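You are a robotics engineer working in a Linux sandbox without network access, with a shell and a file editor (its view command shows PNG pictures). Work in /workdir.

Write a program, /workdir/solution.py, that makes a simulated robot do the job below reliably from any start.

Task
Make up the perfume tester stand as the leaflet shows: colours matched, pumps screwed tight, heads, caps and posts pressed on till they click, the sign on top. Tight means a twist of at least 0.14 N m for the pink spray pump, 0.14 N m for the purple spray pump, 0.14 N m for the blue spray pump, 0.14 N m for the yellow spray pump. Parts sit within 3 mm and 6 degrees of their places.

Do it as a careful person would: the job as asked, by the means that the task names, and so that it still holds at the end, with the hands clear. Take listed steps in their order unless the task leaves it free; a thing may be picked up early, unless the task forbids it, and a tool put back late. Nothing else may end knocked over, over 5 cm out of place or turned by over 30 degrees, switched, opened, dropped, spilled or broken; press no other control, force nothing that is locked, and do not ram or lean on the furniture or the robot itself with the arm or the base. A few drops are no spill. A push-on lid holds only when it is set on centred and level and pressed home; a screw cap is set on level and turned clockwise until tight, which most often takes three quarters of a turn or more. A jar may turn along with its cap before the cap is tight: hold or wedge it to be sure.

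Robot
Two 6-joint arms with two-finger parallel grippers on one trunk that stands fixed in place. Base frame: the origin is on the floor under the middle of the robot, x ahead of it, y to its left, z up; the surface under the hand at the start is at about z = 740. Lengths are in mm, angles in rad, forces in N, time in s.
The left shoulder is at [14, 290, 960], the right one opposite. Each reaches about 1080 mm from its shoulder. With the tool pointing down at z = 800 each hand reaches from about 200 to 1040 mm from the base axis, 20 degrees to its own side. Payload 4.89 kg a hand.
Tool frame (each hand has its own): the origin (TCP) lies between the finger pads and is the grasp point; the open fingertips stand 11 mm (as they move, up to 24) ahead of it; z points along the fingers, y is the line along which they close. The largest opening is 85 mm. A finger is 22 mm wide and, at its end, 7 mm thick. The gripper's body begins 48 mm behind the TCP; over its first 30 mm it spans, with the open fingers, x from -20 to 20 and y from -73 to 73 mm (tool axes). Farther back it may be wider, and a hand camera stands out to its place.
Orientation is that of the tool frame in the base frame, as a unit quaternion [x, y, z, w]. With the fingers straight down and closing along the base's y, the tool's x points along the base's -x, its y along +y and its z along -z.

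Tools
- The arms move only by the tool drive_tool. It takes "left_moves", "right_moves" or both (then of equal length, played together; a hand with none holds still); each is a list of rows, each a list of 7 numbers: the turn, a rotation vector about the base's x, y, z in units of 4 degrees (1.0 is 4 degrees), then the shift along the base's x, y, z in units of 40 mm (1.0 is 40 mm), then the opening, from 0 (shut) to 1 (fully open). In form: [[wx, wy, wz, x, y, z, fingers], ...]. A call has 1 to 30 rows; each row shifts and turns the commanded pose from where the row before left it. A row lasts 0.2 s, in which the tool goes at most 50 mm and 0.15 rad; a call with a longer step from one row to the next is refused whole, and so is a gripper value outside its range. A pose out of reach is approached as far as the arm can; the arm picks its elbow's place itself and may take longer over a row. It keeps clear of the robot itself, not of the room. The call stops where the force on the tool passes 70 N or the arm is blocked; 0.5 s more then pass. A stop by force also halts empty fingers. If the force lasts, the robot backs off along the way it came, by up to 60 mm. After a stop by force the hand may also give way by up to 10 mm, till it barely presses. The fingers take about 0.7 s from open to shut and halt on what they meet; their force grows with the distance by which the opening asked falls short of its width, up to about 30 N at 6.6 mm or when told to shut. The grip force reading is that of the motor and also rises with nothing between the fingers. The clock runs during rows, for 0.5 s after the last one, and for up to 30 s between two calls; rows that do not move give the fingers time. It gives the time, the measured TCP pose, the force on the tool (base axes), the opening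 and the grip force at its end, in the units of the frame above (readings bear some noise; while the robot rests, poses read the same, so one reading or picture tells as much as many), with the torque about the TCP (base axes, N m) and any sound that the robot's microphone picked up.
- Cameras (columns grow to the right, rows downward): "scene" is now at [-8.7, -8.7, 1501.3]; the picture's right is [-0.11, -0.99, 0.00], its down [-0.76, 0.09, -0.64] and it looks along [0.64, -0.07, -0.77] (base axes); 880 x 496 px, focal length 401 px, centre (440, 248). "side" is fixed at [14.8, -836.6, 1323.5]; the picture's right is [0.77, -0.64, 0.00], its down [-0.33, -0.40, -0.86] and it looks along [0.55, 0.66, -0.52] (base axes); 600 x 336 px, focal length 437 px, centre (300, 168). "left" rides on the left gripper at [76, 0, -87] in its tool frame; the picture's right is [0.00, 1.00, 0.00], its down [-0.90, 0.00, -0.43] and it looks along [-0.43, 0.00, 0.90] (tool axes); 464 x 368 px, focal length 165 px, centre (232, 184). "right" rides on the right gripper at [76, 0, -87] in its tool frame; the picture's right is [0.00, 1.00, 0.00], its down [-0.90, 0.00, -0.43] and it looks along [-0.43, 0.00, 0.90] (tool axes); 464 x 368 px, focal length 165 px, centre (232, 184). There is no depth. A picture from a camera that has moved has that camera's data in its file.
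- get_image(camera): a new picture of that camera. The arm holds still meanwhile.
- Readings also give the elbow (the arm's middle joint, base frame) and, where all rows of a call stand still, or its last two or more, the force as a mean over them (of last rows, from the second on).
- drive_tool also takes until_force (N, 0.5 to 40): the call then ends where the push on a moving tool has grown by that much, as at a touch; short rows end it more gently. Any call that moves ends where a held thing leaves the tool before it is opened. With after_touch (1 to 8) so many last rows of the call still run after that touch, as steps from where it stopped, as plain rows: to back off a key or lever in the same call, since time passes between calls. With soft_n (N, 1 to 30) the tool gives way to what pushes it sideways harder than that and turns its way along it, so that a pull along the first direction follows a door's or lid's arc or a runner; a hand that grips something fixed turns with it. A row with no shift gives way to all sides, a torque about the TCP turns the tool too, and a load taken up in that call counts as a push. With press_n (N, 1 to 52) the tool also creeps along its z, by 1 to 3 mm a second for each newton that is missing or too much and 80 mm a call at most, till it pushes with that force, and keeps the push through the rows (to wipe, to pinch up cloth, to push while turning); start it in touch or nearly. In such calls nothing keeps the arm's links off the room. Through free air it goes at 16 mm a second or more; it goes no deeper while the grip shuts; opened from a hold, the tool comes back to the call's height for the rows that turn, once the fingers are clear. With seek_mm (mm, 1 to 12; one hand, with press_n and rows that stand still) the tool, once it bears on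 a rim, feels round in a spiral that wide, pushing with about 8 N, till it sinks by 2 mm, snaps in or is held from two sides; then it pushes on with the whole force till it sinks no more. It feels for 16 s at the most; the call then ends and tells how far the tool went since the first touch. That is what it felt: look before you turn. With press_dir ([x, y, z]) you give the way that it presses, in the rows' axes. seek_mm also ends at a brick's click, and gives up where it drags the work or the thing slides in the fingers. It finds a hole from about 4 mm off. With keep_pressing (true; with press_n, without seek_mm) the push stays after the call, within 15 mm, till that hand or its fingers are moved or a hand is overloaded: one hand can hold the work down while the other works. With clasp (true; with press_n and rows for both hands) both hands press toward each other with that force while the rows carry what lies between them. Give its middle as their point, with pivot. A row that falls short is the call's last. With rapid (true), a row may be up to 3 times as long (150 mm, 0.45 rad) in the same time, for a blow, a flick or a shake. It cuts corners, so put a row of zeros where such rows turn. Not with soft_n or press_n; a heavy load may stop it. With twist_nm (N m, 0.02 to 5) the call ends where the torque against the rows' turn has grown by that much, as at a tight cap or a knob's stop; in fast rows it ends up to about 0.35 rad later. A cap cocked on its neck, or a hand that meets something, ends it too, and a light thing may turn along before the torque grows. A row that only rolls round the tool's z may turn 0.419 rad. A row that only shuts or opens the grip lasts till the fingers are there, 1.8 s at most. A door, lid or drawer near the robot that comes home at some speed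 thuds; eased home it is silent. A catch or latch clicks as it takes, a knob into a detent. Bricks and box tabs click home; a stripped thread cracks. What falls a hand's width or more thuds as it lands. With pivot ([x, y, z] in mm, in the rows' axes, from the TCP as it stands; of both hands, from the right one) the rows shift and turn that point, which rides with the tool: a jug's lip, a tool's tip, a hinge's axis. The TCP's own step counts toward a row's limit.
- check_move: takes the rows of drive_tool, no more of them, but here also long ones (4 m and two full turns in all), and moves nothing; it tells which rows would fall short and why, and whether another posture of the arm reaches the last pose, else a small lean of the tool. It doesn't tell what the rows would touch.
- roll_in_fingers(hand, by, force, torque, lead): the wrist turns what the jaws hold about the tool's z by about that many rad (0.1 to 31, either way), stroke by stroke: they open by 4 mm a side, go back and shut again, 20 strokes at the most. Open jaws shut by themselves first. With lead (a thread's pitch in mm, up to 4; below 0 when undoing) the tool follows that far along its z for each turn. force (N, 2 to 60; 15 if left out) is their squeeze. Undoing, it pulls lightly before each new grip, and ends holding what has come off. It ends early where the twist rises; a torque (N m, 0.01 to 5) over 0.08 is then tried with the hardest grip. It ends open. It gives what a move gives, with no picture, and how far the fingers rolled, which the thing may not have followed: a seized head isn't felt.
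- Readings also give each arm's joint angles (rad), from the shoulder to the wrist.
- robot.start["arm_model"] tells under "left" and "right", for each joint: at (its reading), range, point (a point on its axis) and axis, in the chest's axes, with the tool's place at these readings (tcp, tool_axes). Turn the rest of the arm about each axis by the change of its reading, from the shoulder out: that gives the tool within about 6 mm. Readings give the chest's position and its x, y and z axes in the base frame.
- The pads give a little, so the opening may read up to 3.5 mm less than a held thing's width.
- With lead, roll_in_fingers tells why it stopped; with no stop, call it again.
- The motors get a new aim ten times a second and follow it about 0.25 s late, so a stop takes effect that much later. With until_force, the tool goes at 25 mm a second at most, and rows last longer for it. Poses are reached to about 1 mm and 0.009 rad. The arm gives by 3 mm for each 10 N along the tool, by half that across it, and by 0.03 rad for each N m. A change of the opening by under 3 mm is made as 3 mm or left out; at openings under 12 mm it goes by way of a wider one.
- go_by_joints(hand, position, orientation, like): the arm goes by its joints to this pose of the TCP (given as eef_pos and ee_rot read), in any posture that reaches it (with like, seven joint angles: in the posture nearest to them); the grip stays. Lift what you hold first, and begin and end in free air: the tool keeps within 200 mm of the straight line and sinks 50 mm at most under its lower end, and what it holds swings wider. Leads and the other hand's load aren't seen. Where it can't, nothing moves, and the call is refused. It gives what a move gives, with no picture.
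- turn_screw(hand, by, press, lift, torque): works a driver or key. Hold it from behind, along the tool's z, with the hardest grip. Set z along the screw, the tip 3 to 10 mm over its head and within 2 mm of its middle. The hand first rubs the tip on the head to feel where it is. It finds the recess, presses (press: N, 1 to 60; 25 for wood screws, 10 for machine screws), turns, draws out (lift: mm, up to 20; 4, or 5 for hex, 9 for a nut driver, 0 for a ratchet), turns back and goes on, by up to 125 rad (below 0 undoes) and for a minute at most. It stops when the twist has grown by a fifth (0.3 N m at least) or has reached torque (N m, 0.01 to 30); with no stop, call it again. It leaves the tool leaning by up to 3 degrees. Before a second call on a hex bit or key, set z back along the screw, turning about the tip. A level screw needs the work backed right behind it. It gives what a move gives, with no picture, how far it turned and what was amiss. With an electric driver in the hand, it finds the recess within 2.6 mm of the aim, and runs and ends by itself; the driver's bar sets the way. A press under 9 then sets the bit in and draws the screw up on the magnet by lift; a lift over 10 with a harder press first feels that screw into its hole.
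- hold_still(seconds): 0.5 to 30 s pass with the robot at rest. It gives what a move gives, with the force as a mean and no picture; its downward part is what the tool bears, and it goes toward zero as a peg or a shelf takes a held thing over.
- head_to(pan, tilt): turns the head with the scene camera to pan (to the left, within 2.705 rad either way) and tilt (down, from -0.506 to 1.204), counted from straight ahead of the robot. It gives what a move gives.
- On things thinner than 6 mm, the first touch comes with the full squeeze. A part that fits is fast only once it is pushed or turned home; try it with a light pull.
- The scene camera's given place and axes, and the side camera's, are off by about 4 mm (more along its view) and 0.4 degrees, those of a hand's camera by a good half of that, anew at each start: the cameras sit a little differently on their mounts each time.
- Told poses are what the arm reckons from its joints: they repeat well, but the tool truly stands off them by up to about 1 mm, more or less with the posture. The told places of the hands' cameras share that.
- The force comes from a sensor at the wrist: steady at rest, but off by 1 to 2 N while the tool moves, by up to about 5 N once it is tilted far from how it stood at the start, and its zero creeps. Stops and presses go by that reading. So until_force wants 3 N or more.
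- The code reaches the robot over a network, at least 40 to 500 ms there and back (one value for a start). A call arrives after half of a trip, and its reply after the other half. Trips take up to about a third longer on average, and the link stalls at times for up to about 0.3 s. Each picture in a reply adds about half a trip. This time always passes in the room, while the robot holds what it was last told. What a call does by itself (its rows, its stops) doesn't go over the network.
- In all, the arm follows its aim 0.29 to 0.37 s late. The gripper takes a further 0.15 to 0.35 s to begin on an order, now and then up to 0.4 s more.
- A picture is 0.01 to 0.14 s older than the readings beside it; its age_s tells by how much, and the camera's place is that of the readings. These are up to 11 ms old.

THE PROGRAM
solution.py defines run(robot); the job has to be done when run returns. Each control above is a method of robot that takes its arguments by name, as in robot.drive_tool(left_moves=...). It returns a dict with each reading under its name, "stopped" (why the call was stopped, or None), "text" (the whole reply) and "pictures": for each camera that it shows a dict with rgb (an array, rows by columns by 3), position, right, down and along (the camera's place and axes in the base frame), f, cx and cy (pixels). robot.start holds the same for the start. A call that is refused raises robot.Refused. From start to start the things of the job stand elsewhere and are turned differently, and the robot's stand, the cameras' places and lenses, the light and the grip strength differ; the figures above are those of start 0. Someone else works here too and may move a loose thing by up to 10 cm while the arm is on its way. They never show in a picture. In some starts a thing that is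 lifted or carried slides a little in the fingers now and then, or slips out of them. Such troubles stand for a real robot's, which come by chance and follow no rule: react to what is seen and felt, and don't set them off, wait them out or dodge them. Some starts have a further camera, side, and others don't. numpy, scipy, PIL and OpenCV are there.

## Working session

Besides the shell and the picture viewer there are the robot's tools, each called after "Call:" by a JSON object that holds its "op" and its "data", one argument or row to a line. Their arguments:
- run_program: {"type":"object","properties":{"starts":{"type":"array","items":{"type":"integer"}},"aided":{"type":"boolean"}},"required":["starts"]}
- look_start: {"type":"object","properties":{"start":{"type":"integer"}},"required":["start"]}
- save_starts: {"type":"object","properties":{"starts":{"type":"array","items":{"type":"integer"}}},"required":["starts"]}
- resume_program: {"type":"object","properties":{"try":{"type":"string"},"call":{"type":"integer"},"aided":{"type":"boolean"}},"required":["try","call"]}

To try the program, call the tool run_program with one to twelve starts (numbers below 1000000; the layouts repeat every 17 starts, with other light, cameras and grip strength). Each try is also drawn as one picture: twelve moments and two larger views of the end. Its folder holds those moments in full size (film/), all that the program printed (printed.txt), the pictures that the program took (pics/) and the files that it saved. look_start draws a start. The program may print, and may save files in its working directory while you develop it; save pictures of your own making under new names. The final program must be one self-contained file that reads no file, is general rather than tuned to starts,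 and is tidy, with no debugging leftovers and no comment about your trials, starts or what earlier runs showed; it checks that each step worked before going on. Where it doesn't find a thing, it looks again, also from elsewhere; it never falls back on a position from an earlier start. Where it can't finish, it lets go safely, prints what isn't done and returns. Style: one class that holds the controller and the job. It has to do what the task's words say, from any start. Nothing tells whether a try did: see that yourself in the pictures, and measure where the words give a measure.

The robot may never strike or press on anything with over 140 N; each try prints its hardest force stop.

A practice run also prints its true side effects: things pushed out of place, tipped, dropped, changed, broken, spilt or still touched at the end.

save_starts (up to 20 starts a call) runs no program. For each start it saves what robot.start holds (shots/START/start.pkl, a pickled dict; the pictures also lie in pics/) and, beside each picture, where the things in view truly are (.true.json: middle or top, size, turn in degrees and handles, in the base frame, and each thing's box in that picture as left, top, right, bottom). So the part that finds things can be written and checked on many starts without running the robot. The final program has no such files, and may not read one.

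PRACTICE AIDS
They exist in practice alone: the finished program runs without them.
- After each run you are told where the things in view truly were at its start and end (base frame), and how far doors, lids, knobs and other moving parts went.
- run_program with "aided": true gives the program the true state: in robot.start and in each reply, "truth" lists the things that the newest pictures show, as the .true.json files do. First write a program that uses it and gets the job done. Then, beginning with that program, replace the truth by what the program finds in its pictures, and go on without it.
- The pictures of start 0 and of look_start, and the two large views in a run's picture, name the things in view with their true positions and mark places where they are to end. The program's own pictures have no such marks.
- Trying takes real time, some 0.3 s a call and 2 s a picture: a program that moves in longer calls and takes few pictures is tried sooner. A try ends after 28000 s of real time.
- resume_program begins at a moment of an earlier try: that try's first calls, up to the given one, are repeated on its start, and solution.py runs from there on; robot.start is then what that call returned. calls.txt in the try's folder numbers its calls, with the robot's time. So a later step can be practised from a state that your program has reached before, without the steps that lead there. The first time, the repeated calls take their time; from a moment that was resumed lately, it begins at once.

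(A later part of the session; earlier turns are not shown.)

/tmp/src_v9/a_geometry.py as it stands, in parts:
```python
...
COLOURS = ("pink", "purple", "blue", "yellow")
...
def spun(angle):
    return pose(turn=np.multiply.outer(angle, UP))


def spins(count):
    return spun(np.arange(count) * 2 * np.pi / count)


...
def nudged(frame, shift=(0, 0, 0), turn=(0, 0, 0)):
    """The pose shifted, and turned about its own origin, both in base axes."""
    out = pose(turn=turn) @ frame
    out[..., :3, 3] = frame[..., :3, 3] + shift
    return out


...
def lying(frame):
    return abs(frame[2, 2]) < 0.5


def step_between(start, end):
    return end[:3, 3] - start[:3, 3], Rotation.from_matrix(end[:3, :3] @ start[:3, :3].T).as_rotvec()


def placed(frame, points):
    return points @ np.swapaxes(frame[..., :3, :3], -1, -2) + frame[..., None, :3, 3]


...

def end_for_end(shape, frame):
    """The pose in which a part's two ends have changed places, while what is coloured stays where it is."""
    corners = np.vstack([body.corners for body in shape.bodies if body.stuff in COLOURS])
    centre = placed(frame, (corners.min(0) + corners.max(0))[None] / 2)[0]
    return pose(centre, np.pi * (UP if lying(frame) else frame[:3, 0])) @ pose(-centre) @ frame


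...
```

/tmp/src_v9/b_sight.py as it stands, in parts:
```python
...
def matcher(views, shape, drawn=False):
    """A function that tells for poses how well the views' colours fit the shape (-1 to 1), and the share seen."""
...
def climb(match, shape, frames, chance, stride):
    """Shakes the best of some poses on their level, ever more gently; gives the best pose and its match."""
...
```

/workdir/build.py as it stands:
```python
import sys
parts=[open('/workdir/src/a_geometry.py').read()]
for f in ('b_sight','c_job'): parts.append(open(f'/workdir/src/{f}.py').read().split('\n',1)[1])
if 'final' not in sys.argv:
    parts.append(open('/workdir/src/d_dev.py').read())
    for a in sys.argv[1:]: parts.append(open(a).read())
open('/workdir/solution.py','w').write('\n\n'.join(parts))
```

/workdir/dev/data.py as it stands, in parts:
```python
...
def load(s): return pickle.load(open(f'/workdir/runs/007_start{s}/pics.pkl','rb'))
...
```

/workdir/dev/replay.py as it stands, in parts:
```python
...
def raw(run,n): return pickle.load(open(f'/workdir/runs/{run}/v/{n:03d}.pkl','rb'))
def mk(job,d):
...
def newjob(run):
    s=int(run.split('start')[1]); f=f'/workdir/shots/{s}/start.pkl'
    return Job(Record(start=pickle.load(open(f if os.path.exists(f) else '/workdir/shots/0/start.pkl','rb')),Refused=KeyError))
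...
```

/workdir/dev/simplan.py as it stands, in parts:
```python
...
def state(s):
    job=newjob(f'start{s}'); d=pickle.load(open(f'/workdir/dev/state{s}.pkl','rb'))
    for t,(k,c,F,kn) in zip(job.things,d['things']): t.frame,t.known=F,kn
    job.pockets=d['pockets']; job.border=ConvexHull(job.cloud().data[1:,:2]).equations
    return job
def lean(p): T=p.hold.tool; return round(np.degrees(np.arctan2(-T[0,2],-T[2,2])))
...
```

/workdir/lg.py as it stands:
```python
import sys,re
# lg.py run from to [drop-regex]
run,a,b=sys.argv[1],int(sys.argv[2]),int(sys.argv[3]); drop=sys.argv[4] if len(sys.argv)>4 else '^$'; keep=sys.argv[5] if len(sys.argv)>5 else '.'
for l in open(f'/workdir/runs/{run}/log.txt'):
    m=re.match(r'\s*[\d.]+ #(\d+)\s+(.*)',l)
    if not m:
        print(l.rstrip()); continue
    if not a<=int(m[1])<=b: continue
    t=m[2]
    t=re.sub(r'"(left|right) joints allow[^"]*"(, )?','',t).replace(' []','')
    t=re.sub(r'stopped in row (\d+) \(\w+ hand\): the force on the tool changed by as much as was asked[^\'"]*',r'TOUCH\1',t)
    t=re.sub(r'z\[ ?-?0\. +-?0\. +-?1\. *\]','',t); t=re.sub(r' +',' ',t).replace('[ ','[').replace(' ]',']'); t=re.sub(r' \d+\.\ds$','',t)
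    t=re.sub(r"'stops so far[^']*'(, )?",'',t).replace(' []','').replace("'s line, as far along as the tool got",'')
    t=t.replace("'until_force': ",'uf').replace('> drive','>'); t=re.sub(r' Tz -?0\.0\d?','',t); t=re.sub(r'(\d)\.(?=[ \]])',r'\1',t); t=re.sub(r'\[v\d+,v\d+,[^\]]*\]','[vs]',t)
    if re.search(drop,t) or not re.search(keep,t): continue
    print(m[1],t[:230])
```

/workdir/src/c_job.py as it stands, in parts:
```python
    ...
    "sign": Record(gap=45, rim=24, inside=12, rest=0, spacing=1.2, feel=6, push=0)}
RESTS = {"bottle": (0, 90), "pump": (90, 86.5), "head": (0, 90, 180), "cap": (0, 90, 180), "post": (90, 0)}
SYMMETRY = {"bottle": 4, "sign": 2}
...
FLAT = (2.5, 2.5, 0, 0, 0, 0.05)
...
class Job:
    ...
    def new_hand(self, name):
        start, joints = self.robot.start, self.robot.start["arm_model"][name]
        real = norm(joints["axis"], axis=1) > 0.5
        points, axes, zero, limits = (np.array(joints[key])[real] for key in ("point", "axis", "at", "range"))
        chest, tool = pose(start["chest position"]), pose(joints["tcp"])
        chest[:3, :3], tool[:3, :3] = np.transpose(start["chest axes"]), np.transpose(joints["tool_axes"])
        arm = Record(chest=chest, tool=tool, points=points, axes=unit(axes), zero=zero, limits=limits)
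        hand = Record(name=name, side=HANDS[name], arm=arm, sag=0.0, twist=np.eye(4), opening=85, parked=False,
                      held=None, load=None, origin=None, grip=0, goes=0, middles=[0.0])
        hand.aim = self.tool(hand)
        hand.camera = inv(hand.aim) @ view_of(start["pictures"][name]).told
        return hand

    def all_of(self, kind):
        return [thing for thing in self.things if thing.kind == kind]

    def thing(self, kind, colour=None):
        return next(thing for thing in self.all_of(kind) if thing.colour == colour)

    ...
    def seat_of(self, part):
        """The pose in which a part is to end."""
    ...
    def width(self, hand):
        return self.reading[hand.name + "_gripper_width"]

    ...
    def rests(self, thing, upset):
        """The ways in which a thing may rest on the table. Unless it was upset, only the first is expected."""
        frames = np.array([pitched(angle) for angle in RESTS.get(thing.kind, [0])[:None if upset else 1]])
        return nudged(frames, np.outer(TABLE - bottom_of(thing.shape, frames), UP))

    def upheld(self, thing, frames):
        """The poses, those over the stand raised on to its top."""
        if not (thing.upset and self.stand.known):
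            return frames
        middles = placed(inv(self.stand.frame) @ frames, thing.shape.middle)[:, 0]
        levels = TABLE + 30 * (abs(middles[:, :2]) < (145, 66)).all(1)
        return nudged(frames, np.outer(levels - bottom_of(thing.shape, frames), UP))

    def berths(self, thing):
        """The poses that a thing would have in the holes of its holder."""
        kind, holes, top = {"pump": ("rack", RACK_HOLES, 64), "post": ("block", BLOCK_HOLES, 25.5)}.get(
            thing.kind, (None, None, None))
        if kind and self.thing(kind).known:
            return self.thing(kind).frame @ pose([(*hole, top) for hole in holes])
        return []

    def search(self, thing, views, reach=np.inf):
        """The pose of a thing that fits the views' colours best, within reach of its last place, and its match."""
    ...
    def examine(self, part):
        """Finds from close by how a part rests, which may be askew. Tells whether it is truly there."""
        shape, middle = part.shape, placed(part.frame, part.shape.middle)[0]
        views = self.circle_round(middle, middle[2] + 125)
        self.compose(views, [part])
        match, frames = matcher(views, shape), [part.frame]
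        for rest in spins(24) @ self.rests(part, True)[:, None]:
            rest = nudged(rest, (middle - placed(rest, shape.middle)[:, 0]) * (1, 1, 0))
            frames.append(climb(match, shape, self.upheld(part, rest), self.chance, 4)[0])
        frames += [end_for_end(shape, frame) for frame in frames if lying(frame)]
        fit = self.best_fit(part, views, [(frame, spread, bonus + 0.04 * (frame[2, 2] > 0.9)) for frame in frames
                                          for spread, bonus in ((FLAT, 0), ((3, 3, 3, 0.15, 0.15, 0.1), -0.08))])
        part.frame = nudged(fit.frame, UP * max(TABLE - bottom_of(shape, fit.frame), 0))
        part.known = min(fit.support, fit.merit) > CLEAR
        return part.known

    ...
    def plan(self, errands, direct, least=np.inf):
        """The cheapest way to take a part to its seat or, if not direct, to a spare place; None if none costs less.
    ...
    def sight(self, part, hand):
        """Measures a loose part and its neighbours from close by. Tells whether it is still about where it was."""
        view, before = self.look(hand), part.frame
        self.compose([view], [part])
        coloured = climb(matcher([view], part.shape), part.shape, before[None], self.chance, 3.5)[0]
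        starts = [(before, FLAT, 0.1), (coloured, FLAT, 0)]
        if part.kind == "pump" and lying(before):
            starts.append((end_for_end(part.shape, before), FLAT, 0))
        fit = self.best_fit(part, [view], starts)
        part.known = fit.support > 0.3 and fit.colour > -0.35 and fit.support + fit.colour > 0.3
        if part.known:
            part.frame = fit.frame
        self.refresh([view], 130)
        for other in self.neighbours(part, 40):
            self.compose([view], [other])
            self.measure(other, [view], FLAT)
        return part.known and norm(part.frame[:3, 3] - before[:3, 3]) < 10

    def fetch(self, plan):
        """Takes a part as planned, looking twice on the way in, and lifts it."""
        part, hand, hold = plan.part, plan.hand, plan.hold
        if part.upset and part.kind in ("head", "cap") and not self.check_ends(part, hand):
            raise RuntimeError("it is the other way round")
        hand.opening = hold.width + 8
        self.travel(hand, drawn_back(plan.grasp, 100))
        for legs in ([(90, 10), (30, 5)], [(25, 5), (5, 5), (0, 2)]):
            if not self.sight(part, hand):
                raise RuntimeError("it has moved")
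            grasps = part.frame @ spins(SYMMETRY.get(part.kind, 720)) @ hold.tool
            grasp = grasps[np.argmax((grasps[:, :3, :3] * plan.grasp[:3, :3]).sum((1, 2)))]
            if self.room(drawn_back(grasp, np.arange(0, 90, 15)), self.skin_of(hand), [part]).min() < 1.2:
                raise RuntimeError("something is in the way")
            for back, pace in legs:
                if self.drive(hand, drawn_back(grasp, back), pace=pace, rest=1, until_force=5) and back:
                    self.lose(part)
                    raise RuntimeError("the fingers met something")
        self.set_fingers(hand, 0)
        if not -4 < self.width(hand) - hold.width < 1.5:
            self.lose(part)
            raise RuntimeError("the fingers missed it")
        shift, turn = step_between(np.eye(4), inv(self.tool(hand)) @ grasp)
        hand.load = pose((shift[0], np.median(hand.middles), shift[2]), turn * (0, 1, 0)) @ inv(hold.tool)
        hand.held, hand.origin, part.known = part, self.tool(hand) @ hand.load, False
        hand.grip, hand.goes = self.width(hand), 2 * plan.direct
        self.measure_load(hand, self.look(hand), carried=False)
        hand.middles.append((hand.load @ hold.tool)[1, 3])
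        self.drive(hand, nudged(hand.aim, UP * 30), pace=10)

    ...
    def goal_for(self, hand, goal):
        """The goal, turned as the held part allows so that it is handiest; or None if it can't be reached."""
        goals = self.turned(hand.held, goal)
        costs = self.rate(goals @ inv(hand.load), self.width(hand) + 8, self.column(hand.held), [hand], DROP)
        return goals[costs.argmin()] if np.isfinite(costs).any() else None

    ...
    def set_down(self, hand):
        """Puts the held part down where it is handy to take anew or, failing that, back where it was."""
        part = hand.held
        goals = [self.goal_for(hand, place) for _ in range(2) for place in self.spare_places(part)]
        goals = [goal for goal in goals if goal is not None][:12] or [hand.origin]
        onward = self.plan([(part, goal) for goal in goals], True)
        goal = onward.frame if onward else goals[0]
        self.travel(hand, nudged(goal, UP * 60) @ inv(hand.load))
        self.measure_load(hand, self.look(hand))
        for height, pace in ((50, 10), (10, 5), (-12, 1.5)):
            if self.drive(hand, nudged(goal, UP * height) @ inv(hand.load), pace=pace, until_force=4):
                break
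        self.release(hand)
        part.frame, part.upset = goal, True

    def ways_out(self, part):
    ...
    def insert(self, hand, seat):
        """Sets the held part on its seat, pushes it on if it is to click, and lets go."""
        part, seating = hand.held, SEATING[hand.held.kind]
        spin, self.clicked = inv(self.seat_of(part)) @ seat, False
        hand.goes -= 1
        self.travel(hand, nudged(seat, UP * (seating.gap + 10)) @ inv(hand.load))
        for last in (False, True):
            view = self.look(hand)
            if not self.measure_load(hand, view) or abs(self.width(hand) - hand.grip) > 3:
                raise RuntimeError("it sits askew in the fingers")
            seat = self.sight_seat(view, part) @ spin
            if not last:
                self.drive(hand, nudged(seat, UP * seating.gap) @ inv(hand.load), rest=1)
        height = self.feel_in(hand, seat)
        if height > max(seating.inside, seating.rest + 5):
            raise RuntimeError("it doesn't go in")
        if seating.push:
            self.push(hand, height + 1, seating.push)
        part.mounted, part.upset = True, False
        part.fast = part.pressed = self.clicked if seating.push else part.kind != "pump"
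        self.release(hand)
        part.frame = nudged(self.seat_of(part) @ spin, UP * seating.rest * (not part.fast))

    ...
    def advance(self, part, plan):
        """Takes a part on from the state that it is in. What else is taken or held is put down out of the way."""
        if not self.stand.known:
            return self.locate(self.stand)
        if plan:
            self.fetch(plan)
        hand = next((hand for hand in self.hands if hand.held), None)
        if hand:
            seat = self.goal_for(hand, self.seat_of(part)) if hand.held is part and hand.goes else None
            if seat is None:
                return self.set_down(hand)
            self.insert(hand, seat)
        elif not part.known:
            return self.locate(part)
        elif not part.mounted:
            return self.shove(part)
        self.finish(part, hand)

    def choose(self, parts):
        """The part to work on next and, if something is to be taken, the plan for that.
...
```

```bash
cd /workdir && python lg.py 027_start220 352 368 'measure the|search' | cut -c1-200; python - <<'E'
import cv2,numpy as np,pickle
def im(r,n):
    d=pickle.load(open(f'runs/{r}/v/{n:03d}.pkl','rb')); a=cv2.imdecode(d['png'],1)[...,::-1]
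    return cv2.resize(a[110:300,137:327].copy(),None,fx=2,fy=2,interpolation=cv2.INTER_CUBIC)
A=[im('027_start220',n) for n in (92,93,111,112)]
B=[im('027_start216',37),im('027_start216',38),im('026_start210',28),im('026_start210',29)]
cv2.imwrite('view/a.png',np.vstack([np.hstack(A),np.hstack(B)]))
E
```

```text
352 > r 4 {uf5} [625.8, -305.6, 767.0] F [0.3, 0.0, -0.1] w 23.9 0.1
353 > r 2 [625.8, -305.6, 767.0] F [0.2, 0.1, 0.0] w 15.2 29.5
354 look 92
354 best_fit purple head [v92] sup 0.66 col 0.74 d[-0.17 -1.52 0.13] r[-0.01 -0 -0]
355 > r 3 [626.0, -305.7, 796.9] F [0.6, -0.1, -1.1] w 15.2 29.8
355 insert right [715.21 33.14 848]y70.8
356 > r 30 [701.4, -38.8, 888.1] F [0.2, -0.3, -0.5] w 12.9 24.2
357 > r 10 [714.6, 30.5, 929.5] F [0.1, -0.2, -0.7] w 12.9 24.6
358 look 93
358 best_fit purple head [v93] sup 0.19 col -0.51 d[0.01 -0 -36.26] r[0 -0 -0]
358 !! insert RuntimeError('it sits askew in the fingers')
358 !! advance RuntimeError('it sits askew in the fingers')
358 recover 
359 > r 3 [714.6, 30.5, 929.5] F [0.2, -0.6, -0.7] w 12.9 24.2
359 advance purple head None
359 insert right [715.21 33.14 848]y70.8
360 > r 4 [715.1, 31.4, 929.8] F [0.0, -0.3, -0.4] w 12.9 24.7
361 look 94
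361 best_fit purple head [v94] sup 0.32 col -0.54 d[-0.02 -0.06 -36.78] r[-0.02 0.01 0]
361 !! insert RuntimeError('it sits askew in the fingers')
361 !! advance RuntimeError('it sits askew in the fingers')
361 recover 
362 > r 3 [715.0, 31.5, 929.9] F [0.1, -0.3, -0.5] w 12.4 24.2
362 advance purple head None
362 set_down right
363 > r 30 [604.1, -154.4, 827.2] F [0.6, 0.2, -0.5] w 12.4 24.8
364 look 95
364 best_fit purple head [v95] sup 0.19 col -0.87 d[0 -0.01 0.01] r[-0 -0 -0]
365 > r 1 {uf4} [604.5, -154.2, 817.5] F [0.2, 0.0, -0.1] w 12.4 24.3
366 > r 9 {uf4} [604.0, -154.2, 777.0] F [0.0, 0.0, 0.1] w 12.4 24.2
367 > r 15 {uf4} [603.9, -154.4, 763.5] F [0.1, 0.1, 0.6] w 12.4 24.3 ["TOUCH12"]
367 release right
368 > r 2 [603.8, -154.4, 764.0] F [-0.6, -0.2, 2.3] w 20.5 0.1
```

View /workdir/view/a.png

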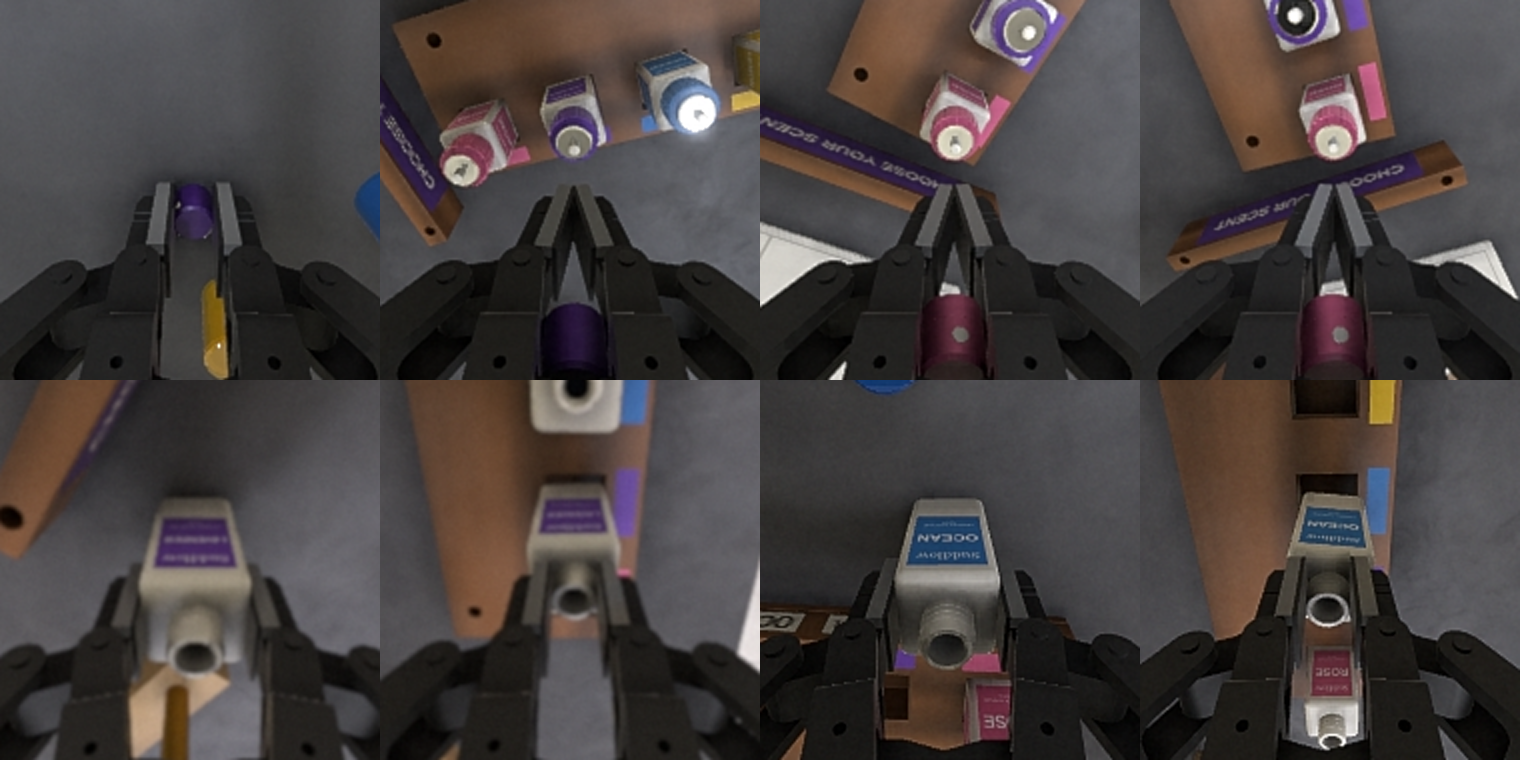

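```bash
cd /workdir && cat > /tmp/ed4.py <<'E'
def sub(f, a, b):
    s=open(f).read(); assert s.count(a)==1,(f,s.count(a),a); open(f,'w').write(s.replace(a,b))
G='src/a_geometry.py'; J='src/c_job.py'
sub(G,"return abs(frame[2, 2]) < 0.5","return abs(frame[2, 2]) < 0.7")
sub(G,'''def end_for_end(shape, frame):
    """The pose in which a part's two ends have changed places, while what is coloured stays where it is."""
    corners = np.vstack([body.corners for body in shape.bodies if body.stuff in COLOURS])
    centre = placed(frame, (corners.min(0) + corners.max(0))[None] / 2)[0]
    return''','''def core_of(shape, frames):
    """The middle of what is coloured in a shape."""
    corners = np.vstack([body.corners for body in shape.bodies if body.stuff in COLOURS])
    return placed(frames, (corners.min(0) + corners.max(0))[None] / 2)[..., 0, :]


def end_for_end(shape, frame):
    """The pose in which a part's two ends have changed places about its core."""
    centre = core_of(shape, frame)
    return''')
sub(J,'''RESTS = {"bottle": (0, 90), "pump": (90, 86.5), "head": (0, 90, 180), "cap": (0, 90, 180), "post": (90, 0)}''',
'''RESTS = {"bottle": (0, 90), "pump": (90, 86.5, 126), "head": (0, 90, 180), "cap": (0, 90, 180), "post": (90, 0)}''')
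sub(J,'''    def berths(self, thing):''','''    def variants(self, part, count):
        """For each way in which a part may rest, so many poses that point all round and keep its core in place."""
        x, y, _ = part.frame[:3, 2]
        frames = spun(np.arctan2(y, x)) @ spins(count) @ self.rests(part, True)[:, None]
        shifts = core_of(part.shape, part.frame) - core_of(part.shape, frames)
        return [self.upheld(part, rests) for rests in nudged(frames, shifts * (1, 1, 0))]

    def berths(self, thing):''')
sub(J,'''        match, frames = matcher(views, shape), [part.frame]
        for rest in spins(24) @ self.rests(part, True)[:, None]:
            rest = nudged(rest, (middle - placed(rest, shape.middle)[:, 0]) * (1, 1, 0))
            frames.append(climb(match, shape, self.upheld(part, rest), self.chance, 4)[0])
''','''        match = matcher(views, shape)
        frames = [part.frame] + [climb(match, shape, rests, self.chance, 4)[0] for rests in self.variants(part, 24)]
''')
sub(J,'''            starts.append((end_for_end(part.shape, before), FLAT, 0))
''','''            starts += [(frame, FLAT, 0) for frame in np.vstack(self.variants(part, 2))]
''')
sub(J,'''        return part.known and norm(part.frame[:3, 3] - before[:3, 3]) < 10
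''','''        shift, turn = step_between(before, part.frame)
        return part.known and norm(shift) < 10 and norm(turn[:2]) < 0.2
''')
sub(J,"held=None, load=None, origin=None, grip=0, goes=0, middles=[0.0])","held=None, load=None, origin=None, grip=0, direct=False, goes=0, middles=[0.0])")
sub(J,"hand.grip, hand.goes = self.width(hand), 2 * plan.direct","hand.grip, hand.direct, hand.goes = self.width(hand), plan.direct, 0")
sub(J,"hand.goes -= 1","hand.goes += 1")
sub(J,'''            seat = self.goal_for(hand, self.seat_of(part)) if hand.held is part and hand.goes else None
''','''            onward = hand.held is part and hand.direct and hand.goes < 2
            seat = self.goal_for(hand, self.seat_of(part)) if onward else None
''')
sub(J,'''        """Puts the held part down where it is handy to take anew or, failing that, back where it was."""
''','''        """Puts the held part down where it is handy to take anew or, failing that, back where it was.

        One that has failed to go in may not be as it was thought, and is to be looked for afresh.
        """
''')
sub(J,"        part.frame, part.upset = goal, True\n","        part.frame, part.upset, part.known = goal, True, not hand.goes\n")
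E
python /tmp/ed4.py && awk 'length>120{print FILENAME": "FNR}' src/[abc]*.py; cat > dev/sights.py <<'E'
import sys; sys.path[:0]=['/workdir/dev']
from replay import *
def cases(run):
    job=newjob(run); out=[]; L=open(f'/workdir/runs/{run}/log.txt').read().split('\n'); n=None
    for l in L:
        m=re.search(r'look (\d+)',l)
        if m: n=int(m[1])
        m=re.search(r'\d +sight (\w+) pump (\w+) -> (\w+)',l)
        if not m: continue
        d=raw(run,n); h=next(h for h in job.hands if h.name==d['hand']); h.twist=inv(d['told'])@d['frame']; job.greys[h.name]=[d['grey']]*9; v=mk(job,d)
        for t,(k,c_,G,kn,mm) in zip(job.things,d['things']): t.frame,t.known,t.mounted,t.upset=G,kn,mm,False
        part=job.thing('pump',m[1]); before=part.frame.copy()
        if not lying(before): continue
        job.look=lambda h:v; job.refresh=lambda *a:None; job.neighbours=lambda *a:[]
        fits=[]; bf=Job.best_fit
        def best(p,V,S):
            fits.extend(bf(job,p,V,[s]) for s in S); return max(fits,key=lambda f:f.merit)
        job.best_fit=best
        r=job.sight(part,h); M=np.array([f.merit for f in fits]); k=M.argmax()
        out.append((run,n,m[3],bool(r),int(k),round(M[[0,1,2,4]].max()-M[[6]].max(),2),round(M[[0,1,2,4,6]].max()-M[[3,5,7]].max(),2),round(fits[0].support,2),round(fits[k].support,2)))
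    return out
if __name__=='__main__':
    import multiprocessing as mp
    with mp.Pool(2) as p: R=sum(p.map(cases,[os.path.basename(r) for a in sys.argv[1:] for r in sorted(glob.glob(f'/workdir/runs/{a}*'))]),[])
    print(len(R))
    for r in R:
        if r[4]>1 or (r[2]=='True')!=r[3] or r[5]<.15 or r[6]<.15: print(*r)
    print(np.percentile([r[5] for r in R],[5,10,50]),np.percentile([r[6] for r in R],[5,10,50]))
E
export OMP_NUM_THREADS=1 OPENBLAS_NUM_THREADS=1; python dev/sights.py 026 027
```

```text
268
026_start204 68 False False 0 0.07 0.25 0.09 0.09
026_start206 82 True True 2 0.25 0.45 0.54 0.69
027_start213 55 False False 0 0.04 0.14 0.03 0.03
027_start213 56 True False 6 -0.3 0.64 0.5 0.89
027_start213 57 True False 6 -0.32 0.75 0.54 0.96
027_start213 71 True False 6 -0.26 0.69 0.53 0.86
027_start213 72 True False 6 -0.31 0.85 0.52 0.92
027_start213 79 True True 1 0.04 0.3 0.33 0.52
027_start213 80 True False 6 -0.32 0.84 0.51 0.93
027_start213 95 True True 1 0.01 0.36 0.35 0.51
027_start213 96 True False 6 -0.27 0.84 0.56 0.92
027_start213 103 True True 1 0.1 0.27 0.32 0.47
027_start213 104 True False 6 -0.2 0.79 0.58 0.86
027_start217 62 False False 7 0.1 -0.01 0.0 0.04
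027_start217 64 True True 4 0.47 0.51 0.74 0.81
027_start219 70 False False 1 0.15 0.14 0.0 0.13
027_start219 71 True True 4 0.35 0.46 0.79 0.94
027_start220 74 False False 0 0.1 0.1 0.01 0.01
027_start222 76 True True 0 0.26 0.13 0.59 0.59
027_start222 77 False False 0 0.1 0.11 0.0 0.0
027_start223 49 True False 2 0.27 0.44 0.66 0.77
027_start223 78 True False 2 0.27 0.45 0.54 0.72
[0.1  0.29 0.5 ] [0.44 0.52 0.68]
```

```bash
cd /workdir && cat > /tmp/ed5.py <<'E'
def sub(f, a, b):
    s=open(f).read(); assert s.count(a)==1,(f,s.count(a),a); open(f,'w').write(s.replace(a,b))
J='src/c_job.py'
sub(J,'''        shift, turn = step_between(before, part.frame)
        return part.known and norm(shift) < 10 and norm(turn[:2]) < 0.2
''','''        return part.known and norm(part.frame[:3, 3] - before[:3, 3]) < 10 and part.frame[:3, 2] @ before[:3, 2] > 0.95
''')
E
python /tmp/ed5.py; awk 'length>120{print FILENAME": "FNR}' src/[abc]*.py
cat > dev/screws.py <<'E'
import sys,re,glob
for f in sorted(glob.glob(f'/workdir/runs/{sys.argv[1]}*/log.txt')):
    out=[];cur=None; s=open(f).read()
    for l in s.split('\n'):
        if re.search(r'\d +screw ',l): cur=dict(h=[],rad=0,z=None); out.append(cur)
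        elif re.search(r'\d +advance ',l): cur=None
        if cur is None: continue
        m=re.search(r'inspect \w+ pump (\w+) h (\S+)',l)
        if m: cur['h'].append(m[1][0]+m[2][:-1])
        m=re.search(r'roll_.*?\} \[\S+ \S+ (\S+)\].*fingers rolled: ([\d.]+)',l)
        if m: cur['rad']+=float(m[2]); cur['z']=m[1]
    print(f.split('/')[3][9:],' | '.join(f"{c['h'][-1:] and c['h'][-1]} {c['rad']:.1f} z{c['z']}" for c in out),'snaps',s.count('heard: snap'),set(re.findall('heard: ([a-z ,]*)',s))-{'snap'} or '', 'Fmax',max(abs(float(x)) for m in re.findall(r' F \[([^\]]*)\]',s) for x in m.split(',')))
E
python dev/screws.py 027
cat > /tmp/tip.py <<'E'
import sys; sys.path[:0]=['/workdir/dev']
from simplan import *
def one(s):
    job=state(s); rng=np.random.default_rng(s); out=[]
    for b in job.all_of('bottle'): b.frame,b.mounted,b.done=job.seat_of(b),True,True
    for part in job.all_of('pump'):
        if not part.known or not lying(part.frame): continue
        old=part.frame; part.frame=job.variants(part,2)[2][0]
        p,plan=job.choose([part]); out.append(f"{'' if plan.direct else 'R'}{'' if plan.part is part else 'M'}{plan.hand.name[0]}{plan.cost:.0f}/{lean(plan)}" if plan else 'NONE'); part.frame=old
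    return s,out
if __name__=='__main__':
    import multiprocessing as mp
    with mp.Pool(2) as p:
        for r in p.imap(one,range(0,17,2)): print(*r,flush=True)
E
export OMP_NUM_THREADS=1 OPENBLAS_NUM_THREADS=1; timeout 500 python /tmp/tip.py
```

```text
212 T-0.4 18.7 z851.5 | T-0.2 18.8 z851.8 | T-0.2 18.3 z850.9 | T-0.5 18.9 z851.1 snaps 10  Fmax 27.8
213 T-0.6 18.8 z850.8 | T-0.4 18.8 z851.7 | T-0.5 18.6 z851.6 snaps 0  Fmax 3.5
214 T4.6 18.7 z851.6 | T0.8 0.1 z853.3 | T-0.5 18.8 z851.0 | T-0.7 18.9 z852.0 | T-0.4 18.8 z850.8 snaps 10  Fmax 26.9
215 T-0.9 18.4 z851.0 | T0.2 18.7 z850.1 | T-0.3 18.7 z851.9 | T-0.8 18.8 z851.1 snaps 10  Fmax 29.6
216 T-0.4 18.9 z851.0 | F-0.0 18.4 z851.4 | F-0.0 18.2 z852.7 | F0.0 18.8 z851.2 snaps 10  Fmax 26.6
217 T-0.2 18.8 z851.9 | T-0.4 18.7 z852.0 | T0.0 18.8 z852.3 | T-0.2 18.6 z852.4 snaps 10  Fmax 29.5
218 T0.0 18.9 z851.3 | T-0.3 18.7 z850.9 | T2.2 18.8 z851.1 | T0.1 18.7 z850.9 snaps 10  Fmax 55.5
219 T0.5 18.8 z852.8 | T-0.7 18.7 z851.8 | T0.4 18.8 z852.7 | T0.3 18.8 z852.0 snaps 10  Fmax 30.1
220 T-0.4 18.6 z851.8 | T0.3 18.6 z851.6 | T0.3 18.8 z852.0 | T-0.2 18.6 z851.8 snaps 10  Fmax 27.3
221 T-0.7 18.7 z851.3 | T-0.4 18.6 z851.6 | T0.5 18.6 z851.3 | T1.8 18.8 z852.0 snaps 10  Fmax 30.7
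222 T-0.1 18.7 z851.9 | T-0.1 18.7 z850.4 | T-0.0 18.9 z851.5 | T-0.1 18.7 z851.3 snaps 10  Fmax 55.0
223 T0.7 18.8 z851.2 | T-0.1 18.7 z852.0 | T1.4 18.5 z851.9 | T-0.3 18.8 z852.1 snaps 10  Fmax 26.6
0 ['r13/-75', 'Rr7/-105', 'Rr8/-105', 'Rr7/-105']
2 ['Rl12/-105', 'Rr16/-120', 'Rl10/-90', 'Rr12/-120']
4 ['Rr8/-105', 'Rr9/-105', 'Rl6/-105', 'Rr9/-105']
6 ['Rr6/-105', 'Rr6/-105', 'Rr9/-120', 'Rr6/-105']
8 ['Rr7/-105', 'Rr9/-105', 'Rr7/-90', 'r10/-75']
10 ['Rl9/-135', 'Rr7/-75', 'Rl11/-105', 'Rr9/-105']
12 ['Rr6/-105', 'Rr7/-105', 'Rr6/-105', 'Rr8/-105']
14 ['r14/-75', 'Rr9/-120', 'Rr6/-105', 'Rr6/-105']
16 ['Rr10/-120', 'Rr15/-120', 'Rr7/-105', 'r10/-75']
```

```bash
cd /workdir && python build.py && rm -rf /tmp/src_v10 && cp -r src /tmp/src_v10
```

```text
(no output)
```

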